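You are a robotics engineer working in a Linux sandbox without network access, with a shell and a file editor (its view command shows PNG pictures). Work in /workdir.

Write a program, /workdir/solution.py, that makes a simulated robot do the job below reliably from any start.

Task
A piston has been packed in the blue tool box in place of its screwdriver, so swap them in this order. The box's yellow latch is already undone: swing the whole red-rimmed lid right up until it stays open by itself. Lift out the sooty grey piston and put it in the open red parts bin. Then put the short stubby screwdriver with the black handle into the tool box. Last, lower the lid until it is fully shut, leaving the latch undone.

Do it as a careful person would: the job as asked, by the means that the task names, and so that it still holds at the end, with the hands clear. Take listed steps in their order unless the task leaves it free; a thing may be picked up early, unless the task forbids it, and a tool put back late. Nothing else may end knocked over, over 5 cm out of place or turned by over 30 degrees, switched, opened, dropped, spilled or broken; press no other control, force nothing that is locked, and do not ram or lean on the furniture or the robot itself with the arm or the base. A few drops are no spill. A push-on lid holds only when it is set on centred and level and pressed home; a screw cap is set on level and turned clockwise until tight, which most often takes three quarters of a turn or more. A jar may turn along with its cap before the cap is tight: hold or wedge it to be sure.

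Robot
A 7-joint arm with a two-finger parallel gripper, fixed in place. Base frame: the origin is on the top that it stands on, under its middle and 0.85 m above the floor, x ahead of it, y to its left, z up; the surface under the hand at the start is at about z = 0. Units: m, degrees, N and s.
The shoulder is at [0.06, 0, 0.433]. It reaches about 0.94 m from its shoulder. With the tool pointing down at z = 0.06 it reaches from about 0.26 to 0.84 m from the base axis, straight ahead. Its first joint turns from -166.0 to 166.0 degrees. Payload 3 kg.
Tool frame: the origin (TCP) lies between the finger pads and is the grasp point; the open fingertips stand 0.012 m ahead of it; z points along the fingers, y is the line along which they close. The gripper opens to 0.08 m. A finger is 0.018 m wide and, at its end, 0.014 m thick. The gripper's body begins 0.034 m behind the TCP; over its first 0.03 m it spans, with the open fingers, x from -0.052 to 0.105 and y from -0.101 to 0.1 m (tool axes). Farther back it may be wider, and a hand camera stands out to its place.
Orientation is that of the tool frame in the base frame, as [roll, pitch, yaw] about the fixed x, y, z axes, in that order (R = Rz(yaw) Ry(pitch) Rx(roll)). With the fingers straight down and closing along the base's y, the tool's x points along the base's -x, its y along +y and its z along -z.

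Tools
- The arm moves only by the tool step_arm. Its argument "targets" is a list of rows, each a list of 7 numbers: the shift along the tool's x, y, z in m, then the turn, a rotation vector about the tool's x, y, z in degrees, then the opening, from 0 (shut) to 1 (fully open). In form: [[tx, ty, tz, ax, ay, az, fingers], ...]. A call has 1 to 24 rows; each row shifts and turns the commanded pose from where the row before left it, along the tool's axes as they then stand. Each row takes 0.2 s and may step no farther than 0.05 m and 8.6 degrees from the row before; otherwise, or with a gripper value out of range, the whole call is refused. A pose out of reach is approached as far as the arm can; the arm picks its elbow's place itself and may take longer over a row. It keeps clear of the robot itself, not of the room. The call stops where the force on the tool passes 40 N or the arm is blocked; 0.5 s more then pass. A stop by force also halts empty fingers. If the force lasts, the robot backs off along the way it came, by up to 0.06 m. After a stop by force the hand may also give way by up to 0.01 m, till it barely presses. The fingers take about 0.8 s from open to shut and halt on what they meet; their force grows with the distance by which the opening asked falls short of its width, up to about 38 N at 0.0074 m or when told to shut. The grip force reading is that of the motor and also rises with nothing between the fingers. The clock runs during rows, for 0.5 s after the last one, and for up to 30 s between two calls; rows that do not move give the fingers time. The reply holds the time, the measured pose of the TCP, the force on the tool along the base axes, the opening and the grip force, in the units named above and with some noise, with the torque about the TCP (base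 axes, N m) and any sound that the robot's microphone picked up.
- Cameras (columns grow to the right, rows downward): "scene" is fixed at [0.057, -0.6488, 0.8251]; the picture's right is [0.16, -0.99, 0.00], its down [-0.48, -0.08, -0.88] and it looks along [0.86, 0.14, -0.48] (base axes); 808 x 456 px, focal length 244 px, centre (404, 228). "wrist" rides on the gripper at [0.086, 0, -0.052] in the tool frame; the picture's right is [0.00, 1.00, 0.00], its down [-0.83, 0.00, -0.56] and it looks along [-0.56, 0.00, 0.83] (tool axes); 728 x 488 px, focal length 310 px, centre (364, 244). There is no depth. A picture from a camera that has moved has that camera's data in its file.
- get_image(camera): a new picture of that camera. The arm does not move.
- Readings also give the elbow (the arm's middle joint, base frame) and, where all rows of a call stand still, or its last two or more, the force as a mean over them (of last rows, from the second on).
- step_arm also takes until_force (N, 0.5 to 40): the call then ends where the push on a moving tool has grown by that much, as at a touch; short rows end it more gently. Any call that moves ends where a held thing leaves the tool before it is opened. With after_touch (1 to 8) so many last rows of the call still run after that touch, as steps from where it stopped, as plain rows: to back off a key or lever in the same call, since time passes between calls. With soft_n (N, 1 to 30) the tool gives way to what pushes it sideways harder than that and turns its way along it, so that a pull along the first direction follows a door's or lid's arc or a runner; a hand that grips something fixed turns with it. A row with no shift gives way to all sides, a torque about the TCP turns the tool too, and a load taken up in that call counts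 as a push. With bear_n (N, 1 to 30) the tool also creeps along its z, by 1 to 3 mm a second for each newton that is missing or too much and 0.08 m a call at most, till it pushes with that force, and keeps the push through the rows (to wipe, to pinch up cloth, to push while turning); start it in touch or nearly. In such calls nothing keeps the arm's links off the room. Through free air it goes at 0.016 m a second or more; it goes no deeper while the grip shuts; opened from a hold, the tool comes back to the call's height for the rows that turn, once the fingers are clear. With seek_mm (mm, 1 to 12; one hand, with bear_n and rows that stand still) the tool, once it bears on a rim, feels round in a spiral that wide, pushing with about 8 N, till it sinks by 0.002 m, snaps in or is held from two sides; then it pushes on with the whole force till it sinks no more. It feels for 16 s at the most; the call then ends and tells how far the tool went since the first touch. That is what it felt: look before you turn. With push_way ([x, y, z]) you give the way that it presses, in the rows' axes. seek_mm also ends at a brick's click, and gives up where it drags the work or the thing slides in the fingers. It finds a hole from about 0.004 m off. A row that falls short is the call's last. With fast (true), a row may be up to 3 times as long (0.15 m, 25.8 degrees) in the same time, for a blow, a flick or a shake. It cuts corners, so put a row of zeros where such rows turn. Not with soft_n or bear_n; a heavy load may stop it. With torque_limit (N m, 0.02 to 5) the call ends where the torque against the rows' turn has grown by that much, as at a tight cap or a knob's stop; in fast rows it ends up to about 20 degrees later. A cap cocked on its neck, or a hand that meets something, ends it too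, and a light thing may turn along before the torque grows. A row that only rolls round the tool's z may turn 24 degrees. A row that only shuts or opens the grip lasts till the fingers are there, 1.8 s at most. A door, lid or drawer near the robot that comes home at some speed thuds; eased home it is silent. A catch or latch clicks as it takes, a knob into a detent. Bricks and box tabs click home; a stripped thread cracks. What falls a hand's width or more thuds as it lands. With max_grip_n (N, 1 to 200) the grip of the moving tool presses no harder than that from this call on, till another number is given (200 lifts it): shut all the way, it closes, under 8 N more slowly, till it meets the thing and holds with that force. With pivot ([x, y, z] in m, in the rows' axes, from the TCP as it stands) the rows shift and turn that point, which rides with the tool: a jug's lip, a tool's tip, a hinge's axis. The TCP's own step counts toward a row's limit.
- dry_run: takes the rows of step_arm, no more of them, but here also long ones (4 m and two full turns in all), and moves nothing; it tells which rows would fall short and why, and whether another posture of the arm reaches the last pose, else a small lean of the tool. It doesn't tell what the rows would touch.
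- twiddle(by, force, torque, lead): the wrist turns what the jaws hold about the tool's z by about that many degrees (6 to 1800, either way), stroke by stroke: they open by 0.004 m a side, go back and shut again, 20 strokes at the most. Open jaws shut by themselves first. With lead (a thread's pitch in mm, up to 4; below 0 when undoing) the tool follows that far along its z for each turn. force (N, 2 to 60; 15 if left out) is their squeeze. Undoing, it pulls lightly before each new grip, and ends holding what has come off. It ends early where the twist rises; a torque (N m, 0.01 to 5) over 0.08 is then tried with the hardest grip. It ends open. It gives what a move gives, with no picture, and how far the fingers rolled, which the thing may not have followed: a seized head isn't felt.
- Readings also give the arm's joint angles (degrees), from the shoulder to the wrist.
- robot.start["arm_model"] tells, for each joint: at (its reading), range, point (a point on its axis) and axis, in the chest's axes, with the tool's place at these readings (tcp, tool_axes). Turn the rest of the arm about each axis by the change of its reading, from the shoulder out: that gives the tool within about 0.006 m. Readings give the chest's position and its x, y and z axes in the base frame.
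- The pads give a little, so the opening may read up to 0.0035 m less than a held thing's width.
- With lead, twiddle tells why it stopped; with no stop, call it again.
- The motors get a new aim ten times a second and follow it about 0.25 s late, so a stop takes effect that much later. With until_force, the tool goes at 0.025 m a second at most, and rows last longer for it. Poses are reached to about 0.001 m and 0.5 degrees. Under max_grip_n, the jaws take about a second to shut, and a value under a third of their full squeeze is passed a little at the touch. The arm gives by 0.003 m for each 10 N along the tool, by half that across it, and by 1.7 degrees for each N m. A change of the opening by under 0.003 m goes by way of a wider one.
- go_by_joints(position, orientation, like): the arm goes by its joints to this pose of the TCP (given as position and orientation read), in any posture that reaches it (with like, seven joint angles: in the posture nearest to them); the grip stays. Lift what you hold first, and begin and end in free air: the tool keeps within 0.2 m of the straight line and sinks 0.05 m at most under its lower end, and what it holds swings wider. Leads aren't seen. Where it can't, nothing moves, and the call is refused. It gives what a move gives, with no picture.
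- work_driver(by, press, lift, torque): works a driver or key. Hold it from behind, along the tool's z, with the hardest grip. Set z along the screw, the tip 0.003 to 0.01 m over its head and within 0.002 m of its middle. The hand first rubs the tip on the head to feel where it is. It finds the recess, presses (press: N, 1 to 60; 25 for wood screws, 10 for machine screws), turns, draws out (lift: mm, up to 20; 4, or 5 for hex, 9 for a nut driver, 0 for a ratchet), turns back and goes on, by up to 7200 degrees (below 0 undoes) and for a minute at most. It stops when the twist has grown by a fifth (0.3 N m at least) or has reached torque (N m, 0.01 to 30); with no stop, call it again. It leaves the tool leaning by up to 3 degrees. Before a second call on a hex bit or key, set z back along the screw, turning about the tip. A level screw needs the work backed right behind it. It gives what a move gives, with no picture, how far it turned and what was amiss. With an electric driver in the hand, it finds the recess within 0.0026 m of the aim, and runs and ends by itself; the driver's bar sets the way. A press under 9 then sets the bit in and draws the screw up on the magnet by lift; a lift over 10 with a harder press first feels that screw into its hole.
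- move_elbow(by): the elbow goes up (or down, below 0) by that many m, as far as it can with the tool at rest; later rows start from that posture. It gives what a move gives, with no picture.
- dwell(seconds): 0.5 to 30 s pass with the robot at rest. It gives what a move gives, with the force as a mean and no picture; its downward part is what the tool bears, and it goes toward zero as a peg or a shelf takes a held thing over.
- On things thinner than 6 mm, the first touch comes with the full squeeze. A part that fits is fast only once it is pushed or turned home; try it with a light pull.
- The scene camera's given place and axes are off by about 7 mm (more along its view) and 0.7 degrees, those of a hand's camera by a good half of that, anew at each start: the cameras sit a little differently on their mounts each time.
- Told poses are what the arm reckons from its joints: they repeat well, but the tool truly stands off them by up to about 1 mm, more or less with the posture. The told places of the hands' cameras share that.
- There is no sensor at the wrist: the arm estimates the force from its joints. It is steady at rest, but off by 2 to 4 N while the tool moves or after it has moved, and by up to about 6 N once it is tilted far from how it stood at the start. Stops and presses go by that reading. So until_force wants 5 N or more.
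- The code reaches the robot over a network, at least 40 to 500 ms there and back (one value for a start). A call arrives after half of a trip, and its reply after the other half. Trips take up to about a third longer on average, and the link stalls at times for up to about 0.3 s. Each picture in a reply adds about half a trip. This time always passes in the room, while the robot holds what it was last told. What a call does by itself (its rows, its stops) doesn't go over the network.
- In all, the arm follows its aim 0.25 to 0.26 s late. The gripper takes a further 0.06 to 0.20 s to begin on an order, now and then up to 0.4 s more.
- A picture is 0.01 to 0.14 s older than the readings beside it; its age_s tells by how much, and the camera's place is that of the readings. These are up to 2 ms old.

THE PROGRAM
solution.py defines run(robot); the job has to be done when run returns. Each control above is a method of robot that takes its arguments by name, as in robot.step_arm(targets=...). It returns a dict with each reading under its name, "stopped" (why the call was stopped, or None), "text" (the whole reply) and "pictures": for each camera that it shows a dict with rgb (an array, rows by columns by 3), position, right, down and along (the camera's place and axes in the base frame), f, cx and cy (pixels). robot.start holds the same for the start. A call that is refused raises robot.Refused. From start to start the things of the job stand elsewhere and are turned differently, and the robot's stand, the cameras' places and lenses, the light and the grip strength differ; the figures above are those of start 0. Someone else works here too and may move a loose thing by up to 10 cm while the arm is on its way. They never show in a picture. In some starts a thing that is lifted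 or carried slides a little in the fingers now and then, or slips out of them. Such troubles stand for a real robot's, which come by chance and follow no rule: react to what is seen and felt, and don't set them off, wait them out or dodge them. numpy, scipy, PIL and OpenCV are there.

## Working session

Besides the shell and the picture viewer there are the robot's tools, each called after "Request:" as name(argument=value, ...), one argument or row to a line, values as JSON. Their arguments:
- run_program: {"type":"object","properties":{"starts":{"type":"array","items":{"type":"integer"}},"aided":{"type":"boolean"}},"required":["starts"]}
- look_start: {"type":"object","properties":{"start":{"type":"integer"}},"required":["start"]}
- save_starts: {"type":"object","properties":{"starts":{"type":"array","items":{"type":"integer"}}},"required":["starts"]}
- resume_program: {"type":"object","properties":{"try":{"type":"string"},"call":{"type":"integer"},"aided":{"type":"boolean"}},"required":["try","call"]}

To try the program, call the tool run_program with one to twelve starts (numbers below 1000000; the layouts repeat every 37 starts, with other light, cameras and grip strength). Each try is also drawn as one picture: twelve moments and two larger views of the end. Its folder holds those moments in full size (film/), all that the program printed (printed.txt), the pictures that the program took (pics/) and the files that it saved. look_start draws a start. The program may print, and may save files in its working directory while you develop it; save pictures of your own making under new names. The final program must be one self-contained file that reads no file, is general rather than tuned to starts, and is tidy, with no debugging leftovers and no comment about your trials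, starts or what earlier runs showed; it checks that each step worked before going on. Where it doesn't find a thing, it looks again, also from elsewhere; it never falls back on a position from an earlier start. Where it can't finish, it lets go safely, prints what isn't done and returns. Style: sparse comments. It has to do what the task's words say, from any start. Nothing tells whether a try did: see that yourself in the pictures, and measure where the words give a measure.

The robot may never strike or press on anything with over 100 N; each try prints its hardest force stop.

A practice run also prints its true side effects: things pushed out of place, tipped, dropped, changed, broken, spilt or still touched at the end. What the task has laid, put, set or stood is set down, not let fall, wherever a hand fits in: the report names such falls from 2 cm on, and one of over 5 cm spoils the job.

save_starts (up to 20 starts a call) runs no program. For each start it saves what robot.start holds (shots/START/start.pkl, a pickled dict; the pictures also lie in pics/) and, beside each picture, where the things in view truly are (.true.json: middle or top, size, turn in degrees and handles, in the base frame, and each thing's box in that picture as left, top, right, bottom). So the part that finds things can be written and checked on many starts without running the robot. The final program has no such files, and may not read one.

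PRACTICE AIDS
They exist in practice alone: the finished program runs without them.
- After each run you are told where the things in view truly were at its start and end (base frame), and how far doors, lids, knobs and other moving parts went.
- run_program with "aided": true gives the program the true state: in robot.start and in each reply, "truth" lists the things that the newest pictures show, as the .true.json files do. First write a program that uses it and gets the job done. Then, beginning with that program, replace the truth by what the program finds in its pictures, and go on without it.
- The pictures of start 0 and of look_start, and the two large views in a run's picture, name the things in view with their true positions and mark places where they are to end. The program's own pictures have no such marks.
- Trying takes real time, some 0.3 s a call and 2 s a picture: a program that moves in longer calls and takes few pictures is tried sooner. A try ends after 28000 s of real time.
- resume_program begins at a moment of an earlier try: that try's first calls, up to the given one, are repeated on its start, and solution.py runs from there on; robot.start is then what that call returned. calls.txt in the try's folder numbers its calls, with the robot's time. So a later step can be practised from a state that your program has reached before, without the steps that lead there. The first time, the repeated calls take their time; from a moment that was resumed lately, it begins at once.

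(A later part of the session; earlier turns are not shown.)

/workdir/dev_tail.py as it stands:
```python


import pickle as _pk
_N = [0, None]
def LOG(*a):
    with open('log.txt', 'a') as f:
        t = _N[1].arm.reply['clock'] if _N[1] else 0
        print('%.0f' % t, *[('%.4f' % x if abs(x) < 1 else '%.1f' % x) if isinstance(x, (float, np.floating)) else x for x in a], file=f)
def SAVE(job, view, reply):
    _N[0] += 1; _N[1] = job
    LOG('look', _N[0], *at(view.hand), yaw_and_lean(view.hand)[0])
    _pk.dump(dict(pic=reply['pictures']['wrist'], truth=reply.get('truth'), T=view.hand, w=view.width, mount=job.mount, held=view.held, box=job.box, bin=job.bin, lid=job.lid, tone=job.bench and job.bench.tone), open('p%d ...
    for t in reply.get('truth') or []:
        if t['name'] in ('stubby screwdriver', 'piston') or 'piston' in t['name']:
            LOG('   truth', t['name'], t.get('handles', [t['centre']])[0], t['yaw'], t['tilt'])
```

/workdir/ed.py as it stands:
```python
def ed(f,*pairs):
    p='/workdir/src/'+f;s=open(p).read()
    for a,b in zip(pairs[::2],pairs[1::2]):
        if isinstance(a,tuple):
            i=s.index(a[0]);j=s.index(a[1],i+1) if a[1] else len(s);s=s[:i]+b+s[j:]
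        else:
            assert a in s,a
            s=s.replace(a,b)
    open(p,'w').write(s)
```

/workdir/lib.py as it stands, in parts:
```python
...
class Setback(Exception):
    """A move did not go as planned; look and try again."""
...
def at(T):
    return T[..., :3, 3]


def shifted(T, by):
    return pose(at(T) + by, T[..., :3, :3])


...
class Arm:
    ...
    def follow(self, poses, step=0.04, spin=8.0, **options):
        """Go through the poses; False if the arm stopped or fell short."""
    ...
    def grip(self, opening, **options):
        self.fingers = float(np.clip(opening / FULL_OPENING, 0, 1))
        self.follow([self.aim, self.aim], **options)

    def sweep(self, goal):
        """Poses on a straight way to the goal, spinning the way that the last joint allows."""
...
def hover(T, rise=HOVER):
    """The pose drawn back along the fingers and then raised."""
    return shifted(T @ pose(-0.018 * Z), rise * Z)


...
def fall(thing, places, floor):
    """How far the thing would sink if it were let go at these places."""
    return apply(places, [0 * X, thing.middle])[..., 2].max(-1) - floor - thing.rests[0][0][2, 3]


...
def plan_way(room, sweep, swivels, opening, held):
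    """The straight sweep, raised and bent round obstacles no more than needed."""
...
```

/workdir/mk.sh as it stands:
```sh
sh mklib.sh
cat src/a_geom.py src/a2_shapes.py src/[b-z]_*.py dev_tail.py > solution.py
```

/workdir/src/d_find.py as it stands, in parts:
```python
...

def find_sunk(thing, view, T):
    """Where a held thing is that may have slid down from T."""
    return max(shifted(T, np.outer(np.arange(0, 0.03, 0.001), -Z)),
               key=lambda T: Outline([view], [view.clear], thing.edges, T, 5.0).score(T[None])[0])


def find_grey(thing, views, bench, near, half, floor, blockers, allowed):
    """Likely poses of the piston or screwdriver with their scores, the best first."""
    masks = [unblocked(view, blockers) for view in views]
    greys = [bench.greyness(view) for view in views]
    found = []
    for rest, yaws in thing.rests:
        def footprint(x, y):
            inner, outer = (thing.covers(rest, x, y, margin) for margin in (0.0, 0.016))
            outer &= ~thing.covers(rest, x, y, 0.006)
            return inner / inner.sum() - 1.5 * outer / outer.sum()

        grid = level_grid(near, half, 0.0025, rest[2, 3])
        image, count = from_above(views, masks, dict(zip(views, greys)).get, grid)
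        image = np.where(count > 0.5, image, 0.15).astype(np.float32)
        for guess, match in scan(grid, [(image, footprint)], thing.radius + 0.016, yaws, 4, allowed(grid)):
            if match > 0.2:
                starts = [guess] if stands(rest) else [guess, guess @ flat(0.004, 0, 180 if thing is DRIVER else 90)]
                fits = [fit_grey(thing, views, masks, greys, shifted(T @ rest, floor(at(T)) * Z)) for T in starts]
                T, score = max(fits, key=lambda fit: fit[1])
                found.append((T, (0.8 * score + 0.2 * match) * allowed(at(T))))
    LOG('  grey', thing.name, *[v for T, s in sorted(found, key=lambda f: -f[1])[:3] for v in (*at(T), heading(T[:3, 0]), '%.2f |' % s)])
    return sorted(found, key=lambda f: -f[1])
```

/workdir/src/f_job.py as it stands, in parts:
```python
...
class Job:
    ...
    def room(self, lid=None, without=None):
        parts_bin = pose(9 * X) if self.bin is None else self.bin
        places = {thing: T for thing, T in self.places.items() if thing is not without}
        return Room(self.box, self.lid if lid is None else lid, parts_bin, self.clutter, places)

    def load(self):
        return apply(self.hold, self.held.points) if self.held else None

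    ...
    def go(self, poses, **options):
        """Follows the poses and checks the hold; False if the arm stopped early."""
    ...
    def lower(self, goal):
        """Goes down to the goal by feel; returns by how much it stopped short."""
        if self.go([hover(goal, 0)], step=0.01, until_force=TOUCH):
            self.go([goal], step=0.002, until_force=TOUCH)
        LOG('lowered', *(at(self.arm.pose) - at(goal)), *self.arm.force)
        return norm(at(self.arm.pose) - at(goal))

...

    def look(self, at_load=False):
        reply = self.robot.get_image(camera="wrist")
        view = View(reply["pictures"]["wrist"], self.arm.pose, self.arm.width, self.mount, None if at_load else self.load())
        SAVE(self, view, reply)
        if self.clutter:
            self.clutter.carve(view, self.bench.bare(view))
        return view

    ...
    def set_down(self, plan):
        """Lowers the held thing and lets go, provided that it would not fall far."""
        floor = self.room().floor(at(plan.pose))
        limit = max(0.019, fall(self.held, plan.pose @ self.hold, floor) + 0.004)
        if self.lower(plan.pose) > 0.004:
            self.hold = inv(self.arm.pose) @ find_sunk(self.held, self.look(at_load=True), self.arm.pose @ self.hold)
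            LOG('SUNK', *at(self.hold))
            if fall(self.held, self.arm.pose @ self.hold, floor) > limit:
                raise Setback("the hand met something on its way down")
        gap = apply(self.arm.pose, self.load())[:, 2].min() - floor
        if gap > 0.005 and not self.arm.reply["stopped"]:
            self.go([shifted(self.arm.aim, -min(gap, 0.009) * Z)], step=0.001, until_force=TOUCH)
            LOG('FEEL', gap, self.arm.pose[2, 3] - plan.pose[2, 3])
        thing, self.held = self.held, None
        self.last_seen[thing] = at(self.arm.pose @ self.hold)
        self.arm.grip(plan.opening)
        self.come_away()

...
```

```bash
cd /workdir && python - <<'E'
from ed import ed
ed('d_find.py',('def find_sunk(','def find_grey('),'')
ed('f_job.py','''    def look(self, at_load=False):''','''    def look(self):''','self.mount, None if at_load else self.load())','self.mount, self.load())',
('        limit = max(0.019','        gap = apply'),'''        # A thing that has slid in the fingers touches down early, so a stop alone is no reason to go back.
        if self.lower(plan.pose) > 0.003 and fall(self.held, self.arm.pose @ self.hold, floor) > 0.036:
            raise Setback("the hand met something on its way down")
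''')
E
cat >> dev_tail.py <<'E'

DROP = None
E
cat > drop_tail.py <<'E'

# practice: open the fingers once per thing while carrying, to rehearse the recovery
_put = Job.put_home; _done = set()
def _drop(self, plan):
    if self.held not in _done and self.held.name in DROP:
        _done.add(self.held)
        rnd = np.random.default_rng(int(self.arm.reply['clock'] * 10))
        way = plan_way(self.room(), self.arm.sweep(hover(plan.pose)), (0, 0), self.arm.width, self.load())
        lo, hi = DROP[self.held.name]; f = rnd.uniform(lo, hi)
        if f < 0: self.go([shifted(self.arm.aim, (1 + f) * (at(way[0]) - at(self.arm.aim)))])
        else: self.go(way[:1 + int(f * len(way))])
        LOG('DROP', *at(self.arm.pose))
        self.arm.fingers = 0.7; self.arm.follow([shifted(self.arm.aim, [*rnd.uniform(-.02, .02, 2), .01])], step=.008); self.arm.grip(0)
    return _put(self, plan)
Job.put_home = _drop
E
sh mk.sh
```

```text
(no output)
```

Request:
run_program(
  starts=[10,13,30,33,1,4,5,7],
  aided=true,
)

```text
start 10: the program ran to its end; ended at 339 s after 128 calls; force stops 0; side effects: none; picture: runs/016_start10/film.png
truly, at the start (base frame, m): tool box lid middle [0.45, 0.004, 0.096], turned to -0.0 degrees (shut 0.0, open 100.0); stubby screwdriver middle [0.869, -0.001, 0.017], turned 110.0 degrees; yellow latch middle [0.429, -0.093, 0.102], turned to 79.8 degrees (shut 0.0, open 80.0); left red clip middle [0.474, -0.066, 0.104], turned to -0.0 degrees (shut 0.0, open 80.0); right red clip middle [0.524, -0.066, 0.104], turned to -0.0 degrees (shut 0.0, open 80.0); clear organiser cover middle [0.451, 0.004, 0.118], turned to -0.0 degrees (shut 0.0, open 85.0)
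truly, at the end (base frame, m): tool box lid middle [0.447, 0.006, 0.096], turned to -0.0 degrees (shut 0.0, open 100.0); clear organiser cover middle [0.448, 0.006, 0.118], turned to -0.0 degrees (shut 0.0, open 85.0); left red clip middle [0.471, -0.063, 0.104], turned to -0.0 degrees (shut 0.0, open 80.0); yellow latch middle [0.426, -0.091, 0.102], turned to 79.7 degrees (shut 0.0, open 80.0); right red clip middle [0.521, -0.064, 0.104], turned to -0.0 degrees (shut 0.0, open 80.0); blue tool box middle [0.447, 0.002, 0.044], turned 0.0 degrees; new air filter middle [0.35, 0.15, 0.027], turned 4.0 degrees; open grease tin middle [0.49, 0.16, 0.018], turned 0.0 degrees; measuring jug middle [0.37, 0.3, 0.073], turned 20.0 degrees; new spark plug middle [0.18, 0.16, 0.044], turned 0.0 degrees; spark plug stand middle [0.18, 0.16, 0.011], turned 0.0 degrees; parts bin middle [0.705, 0.219, 0.063], turned -118.0 degrees
truly, parts that move: tool box lid turns from 0 (shut) to 100 (open) degrees: -0 at the start, -0 to 100 on the way, -0 at the end; yellow latch turns from 0 (shut) to 80 (open) degrees: 79.8 at the start, 79.5 to 80 on the way, 79.7 at the end; left red clip turns from 0 (shut) to 80 (open) degrees: -0 at the start, -0 to -0 on the way, -0 at the end; right red clip turns from 0 (shut) to 80 (open) degrees: -0 at the start, -0 to -0 on the way, -0 at the end; clear organiser cover turns from 0 (shut) to 85 (open) degrees: -0 at the start, -0 to 0.4 on the way, -0 at the end; kitchen scale tare button slides from 0 (shut) to 2 (open) mm: -0 at the start, -0 to -0 on the way, -0 at the end; degreaser bottle trigger turns from 0 (shut) to 20 (open) degrees: -0 at the start, -0 to -0 on the way, -0 at the end

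start 13: the program ran to its end; ended at 370 s after 161 calls; force stops 0; side effects: none; picture: runs/016_start13/film.png
truly, at the start (base frame, m): tool box lid middle [0.45, 0.004, 0.096], turned to -0.0 degrees (shut 0.0, open 100.0); clear organiser cover middle [0.451, 0.004, 0.118], turned to -0.0 degrees (shut 0.0, open 85.0); left red clip middle [0.474, -0.066, 0.104], turned to -0.0 degrees (shut 0.0, open 80.0); yellow latch middle [0.429, -0.093, 0.102], turned to 79.8 degrees (shut 0.0, open 80.0); right red clip middle [0.524, -0.066, 0.104], turned to -0.0 degrees (shut 0.0, open 80.0); measuring jug middle [0.37, 0.3, 0.073], turned 20.0 degrees; new air filter middle [0.35, 0.15, 0.027], turned 4.0 degrees; blue tool box middle [0.45, 0.0, 0.044], turned 0.0 degrees; open grease tin middle [0.49, 0.16, 0.018], turned 0.0 degrees; lid middle [0.49, 0.51, 0.216], turned 10.0 degrees
truly, at the end (base frame, m): tool box lid middle [0.449, 0.091, 0.156], turned to 100.0 degrees (shut 0.0, open 100.0); parts bin top [0.659, 0.225, 0.004], turned -173.0 degrees; stubby screwdriver middle [0.828, 0.214, 0.017], turned 10.0 degrees; blue tool box top [0.448, 0.003, 0.004], turned -1.0 degrees; left red clip middle [0.474, 0.111, 0.222], turned to -0.0 degrees (shut 0.0, open 80.0); yellow latch middle [0.429, 0.114, 0.25], turned to 79.3 degrees (shut 0.0, open 80.0); clear organiser cover middle [0.451, 0.113, 0.152], turned to 0.4 degrees (shut 0.0, open 85.0); blue tool box middle [0.448, 0.0, 0.044], turned -1.0 degrees; open grease tin middle [0.49, 0.16, 0.018], turned 0.0 degrees; parts bin middle [0.659, 0.225, 0.063], turned -173.0 degrees
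truly, parts that move: tool box lid turns from 0 (shut) to 100 (open) degrees: -0 at the start, -0 to 100 on the way, 100 at the end; clear organiser cover turns from 0 (shut) to 85 (open) degrees: -0 at the start, -0 to 0.4 on the way, 0.4 at the end; left red clip turns from 0 (shut) to 80 (open) degrees: -0 at the start, -0 to -0 on the way, -0 at the end; yellow latch turns from 0 (shut) to 80 (open) degrees: 79.8 at the start, 79.3 to 79.8 on the way, 79.3 at the end; right red clip turns from 0 (shut) to 80 (open) degrees: -0 at the start, -0 to -0 on the way, -0 at the end; kitchen scale tare button slides from 0 (shut) to 2 (open) mm: -0 at the start, -0 to -0 on the way, -0 at the end; bottom right small-parts cabinet drawer slides from 0 (shut) to 125 (open) mm: 0 at the start, 0 to 0 on the way, 0 at the end; degreaser bottle trigger turns from 0 (shut) to 20 (open) degrees: -0 at the start, -0 to -0 on the way, -0 at the end
Stopped because the piston was not found. Not done: put the piston into the parts bin; put the screwdriver into the tool box; shut the lid.

start 30: the program ran to its end; ended at 558 s after 161 calls; force stops 0; side effects: none; picture: runs/016_start30/film.png
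truly, at the start (base frame, m): tool box lid middle [0.392, -0.386, 0.096], turned to -0.0 degrees (shut 0.0, open 100.0); stubby screwdriver middle [0.61, -0.677, 0.017], turned 23.0 degrees; yellow latch middle [0.309, -0.44, 0.102], turned to 79.8 degrees (shut 0.0, open 80.0); left red clip middle [0.36, -0.452, 0.104], turned to -0.0 degrees (shut 0.0, open 80.0); clear organiser cover middle [0.393, -0.387, 0.118], turned to -0.0 degrees (shut 0.0, open 85.0); right red clip middle [0.395, -0.488, 0.104], turned to -0.0 degrees (shut 0.0, open 80.0); blue tool box middle [0.389, -0.389, 0.044], turned -45.0 degrees
truly, at the end (base frame, m): tool box lid middle [0.387, -0.387, 0.096], turned to -0.0 degrees (shut 0.0, open 100.0); sooty piston middle [0.747, -0.364, 0.028], turned 120.0 degrees; clear organiser cover middle [0.388, -0.388, 0.118], turned to -0.0 degrees (shut 0.0, open 85.0); left red clip middle [0.355, -0.453, 0.104], turned to 0.0 degrees (shut 0.0, open 80.0); yellow latch middle [0.304, -0.441, 0.101], turned to 78.5 degrees (shut 0.0, open 80.0); right red clip middle [0.39, -0.489, 0.104], turned to 0.0 degrees (shut 0.0, open 80.0); blue tool box middle [0.385, -0.39, 0.044], turned -45.0 degrees; new air filter middle [0.424, -0.212, 0.027], turned -41.0 degrees; open grease tin middle [0.53, -0.304, 0.018], turned -45.0 degrees; measuring jug middle [0.545, -0.12, 0.073], turned -25.0 degrees; new spark plug middle [0.311, -0.085, 0.044], turned -45.0 degrees; spark plug stand middle [0.311, -0.085, 0.011], turned -45.0 degrees; parts bin middle [0.731, -0.421, 0.063], turned -149.0 degrees
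truly, parts that move: tool box lid turns from 0 (shut) to 100 (open) degrees: -0 at the start, -0 to 100 on the way, -0 at the end; yellow latch turns from 0 (shut) to 80 (open) degrees: 79.8 at the start, 77.3 to 79.8 on the way, 78.5 at the end; left red clip turns from 0 (shut) to 80 (open) degrees: -0 at the start, -0 to -0 on the way, 0 at the end; clear organiser cover turns from 0 (shut) to 85 (open) degrees: -0 at the start, -0 to 0.4 on the way, -0 at the end; right red clip turns from 0 (shut) to 80 (open) degrees: -0 at the start, -0 to -0 on the way, 0 at the end; kitchen scale tare button slides from 0 (shut) to 2 (open) mm: -0 at the start, -0 to -0 on the way, -0 at the end; degreaser bottle trigger turns from 0 (shut) to 20 (open) degrees: -0 at the start, -0 to -0 on the way, -0 at the end

start 33: the program ran to its end; ended at 288 s after 106 calls; force stops 0; side effects: none; picture: runs/016_start33/film.png
truly, at the start (base frame, m): tool box lid middle [0.45, 0.004, 0.096], turned to -0.0 degrees (shut 0.0, open 100.0); parts bin top [0.62, 0.27, 0.004], turned 0.0 degrees; stubby screwdriver middle [0.798, 0.223, 0.017], turned -158.0 degrees; yellow latch middle [0.429, -0.093, 0.102], turned to 79.8 degrees (shut 0.0, open 80.0); left red clip middle [0.474, -0.066, 0.104], turned to -0.0 degrees (shut 0.0, open 80.0); right red clip middle [0.524, -0.066, 0.104], turned to -0.0 degrees (shut 0.0, open 80.0); clear organiser cover middle [0.451, 0.004, 0.118], turned to -0.0 degrees (shut 0.0, open 85.0)
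truly, at the end (base frame, m): tool box lid middle [0.447, 0.006, 0.096], turned to -0.0 degrees (shut 0.0, open 100.0); sooty piston middle [0.576, 0.259, 0.028], turned -87.0 degrees; parts bin top [0.62, 0.27, 0.004], turned 0.0 degrees; clear organiser cover middle [0.448, 0.006, 0.118], turned to -0.0 degrees (shut 0.0, open 85.0); left red clip middle [0.471, -0.064, 0.104], turned to 0.0 degrees (shut 0.0, open 80.0); yellow latch middle [0.426, -0.091, 0.102], turned to 79.8 degrees (shut 0.0, open 80.0); right red clip middle [0.521, -0.064, 0.104], turned to 0.0 degrees (shut 0.0, open 80.0); blue tool box middle [0.447, 0.002, 0.044], turned 0.0 degrees; new air filter middle [0.35, 0.15, 0.027], turned 4.0 degrees; open grease tin middle [0.49, 0.16, 0.018], turned 0.0 degrees; measuring jug middle [0.37, 0.3, 0.073], turned 20.0 degrees; new spark plug middle [0.18, 0.16, 0.044], turned 0.0 degrees; parts bin middle [0.62, 0.27, 0.063], turned 0.0 degrees; spark plug stand middle [0.18, 0.16, 0.011], turned 0.0 degrees
truly, parts that move: tool box lid turns from 0 (shut) to 100 (open) degrees: -0 at the start, -0 to 100 on the way, -0 at the end; yellow latch turns from 0 (shut) to 80 (open) degrees: 79.8 at the start, 79.8 to 80 on the way, 79.8 at the end; left red clip turns from 0 (shut) to 80 (open) degrees: -0 at the start, -0 to -0 on the way, 0 at the end; right red clip turns from 0 (shut) to 80 (open) degrees: -0 at the start, -0 to -0 on the way, 0 at the end; clear organiser cover turns from 0 (shut) to 85 (open) degrees: -0 at the start, -0 to 0.4 on the way, -0 at the end; degreaser bottle trigger turns from 0 (shut) to 20 (open) degrees: -0 at the start, -0 to -0 on the way, -0 at the end

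start 1: the program ran to its end; ended at 290 s after 108 calls; force stops 0; side effects: none; picture: runs/016_start1/film.png
truly, at the start (base frame, m): tool box lid middle [0.55, 0.004, 0.096], turned to -0.0 degrees (shut 0.0, open 100.0); parts bin top [0.815, 0.221, 0.004], turned -73.0 degrees; stubby screwdriver middle [0.814, -0.039, 0.017], turned -97.0 degrees; yellow latch middle [0.529, -0.093, 0.102], turned to 79.8 degrees (shut 0.0, open 80.0)
truly, at the end (base frame, m): tool box lid middle [0.545, 0.0, 0.096], turned to -0.0 degrees (shut 0.0, open 100.0); sooty piston middle [0.747, 0.241, 0.028], turned -156.0 degrees; clear organiser cover middle [0.547, 0.0, 0.118], turned to -0.0 degrees (shut 0.0, open 85.0); left red clip middle [0.569, -0.069, 0.104], turned to 0.0 degrees (shut 0.0, open 80.0); yellow latch middle [0.524, -0.096, 0.102], turned to 79.5 degrees (shut 0.0, open 80.0); right red clip middle [0.619, -0.07, 0.104], turned to 0.0 degrees (shut 0.0, open 80.0); blue tool box middle [0.545, -0.003, 0.044], turned -1.0 degrees; new air filter middle [0.45, 0.15, 0.027], turned 4.0 degrees; open grease tin middle [0.59, 0.16, 0.018], turned 0.0 degrees; measuring jug middle [0.47, 0.3, 0.073], turned 20.0 degrees; new spark plug middle [0.28, 0.16, 0.044], turned 0.0 degrees; spark plug stand middle [0.28, 0.16, 0.011], turned 0.0 degrees
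truly, parts that move: tool box lid turns from 0 (shut) to 100 (open) degrees: -0 at the start, -0 to 100 on the way, -0 at the end; yellow latch turns from 0 (shut) to 80 (open) degrees: 79.8 at the start, 77.3 to 80 on the way, 79.5 at the end; clear organiser cover turns from 0 (shut) to 85 (open) degrees: -0 at the start, -0 to 0.4 on the way, -0 at the end; left red clip turns from 0 (shut) to 80 (open) degrees: -0 at the start, -0 to -0 on the way, 0 at the end; right red clip turns from 0 (shut) to 80 (open) degrees: -0 at the start, -0 to -0 on the way, 0 at the end; degreaser bottle trigger turns from 0 (shut) to 20 (open) degrees: -0 at the start, -0 to -0 on the way, -0 at the end; kitchen scale tare button slides from 0 (shut) to 2 (open) mm: -0 at the start, -0 to -0 on the way, -0 at the end

start 4: the program ran to its end; ended at 391 s after 131 calls; force stops 0; side effects: none; picture: runs/016_start4/film.png
truly, at the start (base frame, m): tool box lid middle [0.55, 0.004, 0.096], turned to -0.0 degrees (shut 0.0, open 100.0); stubby screwdriver middle [0.869, -0.099, 0.017], turned 150.0 degrees; yellow latch middle [0.529, -0.093, 0.102], turned to 79.8 degrees (shut 0.0, open 80.0); clear organiser cover middle [0.551, 0.004, 0.118], turned to -0.0 degrees (shut 0.0, open 85.0); left red clip middle [0.574, -0.066, 0.104], turned to -0.0 degrees (shut 0.0, open 80.0); right red clip middle [0.624, -0.066, 0.104], turned to -0.0 degrees (shut 0.0, open 80.0); blue tool box middle [0.55, 0.0, 0.044], turned 0.0 degrees; new air filter middle [0.45, 0.15, 0.027], turned 4.0 degrees; new spark plug middle [0.28, 0.16, 0.044], turned 0.0 degrees
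truly, at the end (base frame, m): tool box lid middle [0.549, 0.009, 0.096], turned to -0.0 degrees (shut 0.0, open 100.0); sooty piston middle [0.828, 0.155, 0.028], turned 129.0 degrees; clear organiser cover middle [0.551, 0.009, 0.118], turned to -0.0 degrees (shut 0.0, open 85.0); left red clip middle [0.573, -0.061, 0.104], turned to -0.0 degrees (shut 0.0, open 80.0); yellow latch middle [0.528, -0.088, 0.102], turned to 79.4 degrees (shut 0.0, open 80.0); right red clip middle [0.623, -0.061, 0.104], turned to -0.0 degrees (shut 0.0, open 80.0); blue tool box middle [0.549, 0.005, 0.044], turned 0.0 degrees; new air filter middle [0.45, 0.15, 0.027], turned 4.0 degrees; open grease tin middle [0.59, 0.16, 0.018], turned 0.0 degrees; parts bin middle [0.82, 0.119, 0.063], turned -158.0 degrees; measuring jug middle [0.47, 0.3, 0.073], turned 20.0 degrees; new spark plug middle [0.28, 0.16, 0.044], turned 0.0 degrees; spark plug stand middle [0.28, 0.16, 0.011], turned 0.0 degrees
truly, parts that move: tool box lid turns from 0 (shut) to 100 (open) degrees: -0 at the start, -0 to 100 on the way, -0 at the end; yellow latch turns from 0 (shut) to 80 (open) degrees: 79.8 at the start, 79.1 to 80 on the way, 79.4 at the end; clear organiser cover turns from 0 (shut) to 85 (open) degrees: -0 at the start, -0 to 0.4 on the way, -0 at the end; left red clip turns from 0 (shut) to 80 (open) degrees: -0 at the start, -0 to -0 on the way, -0 at the end; right red clip turns from 0 (shut) to 80 (open) degrees: -0 at the start, -0 to -0 on the way, -0 at the end; degreaser bottle trigger turns from 0 (shut) to 20 (open) degrees: -0 at the start, -0 to -0 on the way, -0 at the end; kitchen scale tare button slides from 0 (shut) to 2 (open) mm: -0 at the start, -0 to -0 on the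 way, -0 at the end

start 5: the program ran to its end; ended at 246 s after 100 calls; force stops 0; side effects: none; picture: runs/016_start5/film.png
truly, at the start (base frame, m): tool box lid middle [0.45, 0.004, 0.096], turned to -0.0 degrees (shut 0.0, open 100.0); parts bin top [0.753, 0.176, 0.004], turned -93.0 degrees; stubby screwdriver middle [0.884, 0.018, 0.017], turned 45.0 degrees; clear organiser cover middle [0.451, 0.004, 0.118], turned to -0.0 degrees (shut 0.0, open 85.0); yellow latch middle [0.429, -0.093, 0.102], turned to 79.8 degrees (shut 0.0, open 80.0); left red clip middle [0.474, -0.066, 0.104], turned to -0.0 degrees (shut 0.0, open 80.0); right red clip middle [0.524, -0.066, 0.104], turned to -0.0 degrees (shut 0.0, open 80.0); blue tool box middle [0.45, 0.0, 0.044], turned 0.0 degrees; new air filter middle [0.35, 0.15, 0.027], turned 4.0 degrees; open grease tin middle [0.49, 0.16, 0.018], turned 0.0 degrees
truly, at the end (base frame, m): tool box lid middle [0.452, 0.007, 0.096], turned to -0.0 degrees (shut 0.0, open 100.0); sooty piston middle [0.74, 0.215, 0.028], turned 173.0 degrees; clear organiser cover middle [0.454, 0.007, 0.118], turned to -0.0 degrees (shut 0.0, open 85.0); left red clip middle [0.477, -0.062, 0.104], turned to 0.0 degrees (shut 0.0, open 80.0); yellow latch middle [0.432, -0.089, 0.102], turned to 79.2 degrees (shut 0.0, open 80.0); right red clip middle [0.527, -0.062, 0.104], turned to 0.0 degrees (shut 0.0, open 80.0); blue tool box middle [0.452, 0.004, 0.044], turned 0.0 degrees; open grease tin middle [0.49, 0.16, 0.018], turned 0.0 degrees; new air filter middle [0.35, 0.15, 0.027], turned 4.0 degrees; measuring jug middle [0.37, 0.3, 0.073], turned 20.0 degrees; new spark plug middle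 [0.18, 0.16, 0.044], turned 0.0 degrees; spark plug stand middle [0.18, 0.16, 0.011], turned 0.0 degrees; parts bin middle [0.753, 0.176, 0.063], turned -93.0 degrees
truly, parts that move: tool box lid turns from 0 (shut) to 100 (open) degrees: -0 at the start, -0 to 100 on the way, -0 at the end; clear organiser cover turns from 0 (shut) to 85 (open) degrees: -0 at the start, -0 to 0.4 on the way, -0 at the end; yellow latch turns from 0 (shut) to 80 (open) degrees: 79.8 at the start, 79.2 to 80 on the way, 79.2 at the end; left red clip turns from 0 (shut) to 80 (open) degrees: -0 at the start, -0 to -0 on the way, 0 at the end; right red clip turns from 0 (shut) to 80 (open) degrees: -0 at the start, -0 to -0 on the way, 0 at the end; degreaser bottle trigger turns from 0 (shut) to 20 (open) degrees: -0 at the start, -0 to -0 on the way, -0 at the end; kitchen scale tare button slides from 0 (shut) to 2 (open) mm: -0 at the start, -0 to -0 on the way, -0 at the end

start 7: the program ran to its end; ended at 335 s after 115 calls; force stops 0; side effects: none; picture: runs/016_start7/film.png
truly, at the start (base frame, m): tool box lid middle [0.55, 0.004, 0.096], turned to -0.0 degrees (shut 0.0, open 100.0); stubby screwdriver middle [0.785, -0.015, 0.017], turned -93.0 degrees; degreaser bottle trigger middle [0.241, 0.29, 0.18], turned to -0.0 degrees (shut 0.0, open 20.0); measuring jug middle [0.47, 0.3, 0.073], turned 20.0 degrees; degreaser bottle middle [0.27, 0.3, 0.112], turned 20.0 degrees; lid middle [0.59, 0.51, 0.216], turned 10.0 degrees; new air filter middle [0.45, 0.15, 0.027], turned 4.0 degrees; new spark plug middle [0.28, 0.16, 0.044], turned 0.0 degrees; clear organiser cover middle [0.551, 0.004, 0.118], turned to -0.0 degrees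 (shut 0.0, open 85.0); bottom right small-parts cabinet drawer middle [0.196, 0.545, 0.449], slid to 0.0 (shut 0.0, open 0.125); kitchen scale tare button middle [0.405, 0.404, 0.019], slid to -0.0 (shut 0.0, open 0.002); spark plug stand middle [0.28, 0.16, 0.011], turned 0.0 degrees; third right small-parts cabinet drawer middle [0.196, 0.545, 0.522], slid to 0.0 (shut 0.0, open 0.125); open grease tin middle [0.59, 0.16, 0.018], turned 0.0 degrees; motor oil bottle middle [0.59, 0.51, 0.112], turned 10.0 degrees; second right small-parts cabinet drawer middle [0.196, 0.545, 0.595], slid to 0.0 (shut 0.0, open 0.125)
truly, at the end (base frame, m): tool box lid middle [0.549, 0.0, 0.096], turned to -0.0 degrees (shut 0.0, open 100.0); clear organiser cover middle [0.55, 0.0, 0.118], turned to -0.0 degrees (shut 0.0, open 85.0); left red clip middle [0.573, -0.07, 0.104], turned to -0.0 degrees (shut 0.0, open 80.0); yellow latch middle [0.527, -0.096, 0.102], turned to 78.8 degrees (shut 0.0, open 80.0); right red clip middle [0.623, -0.07, 0.104], turned to -0.0 degrees (shut 0.0, open 80.0); blue tool box middle [0.549, -0.004, 0.044], turned 0.0 degrees; new air filter middle [0.45, 0.15, 0.027], turned 4.0 degrees; open grease tin middle [0.59, 0.16, 0.018], turned 0.0 degrees; measuring jug middle [0.47, 0.3, 0.073], turned 20.0 degrees; new spark plug middle [0.28, 0.16, 0.044], turned 0.0 degrees; spark plug stand middle [0.28, 0.16, 0.011], turned 0.0 degrees; parts bin middle [0.849, 0.173, 0.063], turned -4.0 degrees
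truly, parts that move: tool box lid turns from 0 (shut) to 100 (open) degrees: -0 at the start, -0 to 100 on the way, -0 at the end; degreaser bottle trigger turns from 0 (shut) to 20 (open) degrees: -0 at the start, -0 to -0 on the way, -0 at the end; clear organiser cover turns from 0 (shut) to 85 (open) degrees: -0 at the start, -0 to 0.4 on the way, -0 at the end; bottom right small-parts cabinet drawer slides from 0 (shut) to 125 (open) mm: 0 at the start, 0 to 0 on the way, 0 at the end; kitchen scale tare button slides from 0 (shut) to 2 (open) mm: -0 at the start, -0 to -0 on the way, -0 at the end; third right small-parts cabinet drawer slides from 0 (shut) to 125 (open) mm: 0 at the start, 0 to 0 on the way, 0 at the end; second right small-parts cabinet drawer slides from 0 (shut) to 125 (open) mm: 0 at the start, 0 to 0 on the way, 0 at the end; left red clip turns from 0 (shut) to 80 (open) degrees: -0 at the start, -0 to -0 on the way, -0 at the end
```

```bash
cd /workdir && python sm.py 016 | cut -c1-700
```

```text
016_start1 pick-p@11[-1.4 -3.8 0] w39.5 put.68(-0 -1 -0.1) pick-s@14[-1.4 -1.5 -1] w35.0 STOP@171:clock: 170.8 SETBACK:a thing slipped out pick-s@17[-1.8 -0.5 -1] w34.6 put.70(-0 -1 -0.1) way24.4@18 
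016_start4 pick-p@11[-0.8 -1.2 0] STOP@120:clock: 120.0 short(1 -0 19 F1 0 2) SETBACK:the hand met something pick-p@15[-1.3 0.2 -0] w41.7 put.80(1 -1 -0.1) pick-s@18[-1.5 0.6 1] w5.3 ASIDE s?[0.61]@20 pick-s@20[-0.4 -0.4 3] w35.0 put.73(-0 2 0.1) way27.1@21 
016_start5 pick-p@11[2.0 0.5 0] w39.8 put.84(1 1 -0.8) pick-s@14[1.5 -0.2 1] w35.4 put.77(0 -0 -0.1) 
016_start7 pick-p@13[0.0 -2.9 0] STOP@121:clock: 120.8 short(0 -0 27 F3 1 4) SETBACK:the hand met something pick-p@17[0.6 -2.9 -0] w38.9 put.76(1 0 0.5) FEEL 0.0055 -0.0059 pick-s@20[0.2 -1.0 0] w35.0 put.64(-2 2 0.2) STOP@285:clock: 285.0 way22.3@21 
016_start10 pick-p@11[-1.2 -1.7 0] w39.7 put.72(-0 -1 0.3) STOP@160:clock: 160.5 short(-0 -2 5 F-0 -0 0) STOP@164:clock: 164.2 FEEL 0.0052 0.0052 pick-s@14[-2.2 0.0 0] w5.1 ASIDE pick-s@16[-1.9 0.3 -0] w35.0 put.75(-3 0 -0.1) STOP@285:clock: 285.1 short(0 -0 2 F-2 1 -1) 
016_start13 s?[0.62]@6 s?[0.54]@7 s?[0.52]@8 pick-p@14[-1.0 -1.5 0] w0.0 SETBACK:the fingers closed on pick-p@18[-1.2 -0.7 0] w40.6 STOP@216:clock: 215.5 SETBACK:a thing slipped out Stopped because the piston was not found. Not done: put the piston into the parts bin; put the screwdriver into the tool box; shut the lid.
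016_start30 pick-p@11[-2.3 -0.7 0] w39.4 put.82(-0 -1 0.6) RAKE 13.9 -0.0700 0.0700 pick-s@14(moved 5 7°)[0.4 -0.9 6] RAKE 13.3 -0.0700 0.0700 pick-s@15[0.1 -0.1 6] STOP@242:clock: 241.7 short(0 -2 4 F1 1 2) RAKE 14.5 -0.0700 0.0700 pick-s@17(moved 5 7°)[0.1 -0.6 6] RAKE 13.1 -0.0700 0.0700 pick-s@18(moved 5 7°)[-0.7 -0.2 -1] RAKE 13.8 -0.0700 0.0700 pick-s@19(moved 5 7°)[0.4 -0.4 6] RAKE 13.9 -0.0700 0.0700 pick-s@20[0.4 -0.1 6] short(1 -1 2 F1 0 4) RAKE 1.1 -0.0400 0.0600 pick-s@22[-0.5 -0.2 -8] STOP@439:clock: 439.2 short(3 1 11 F2 -2 1) pick-s@24[-1.3 0.0 2] w33.8 put.75(-0 -2 -0.1) 
016_start33 pick-p@11[-2.1 -0.8 0] w39.5 put.83(1 -1 0.4) pick-s@14[-1.3 -0.1 -1] w35.0 put.67(1 -1 0.1) 
```

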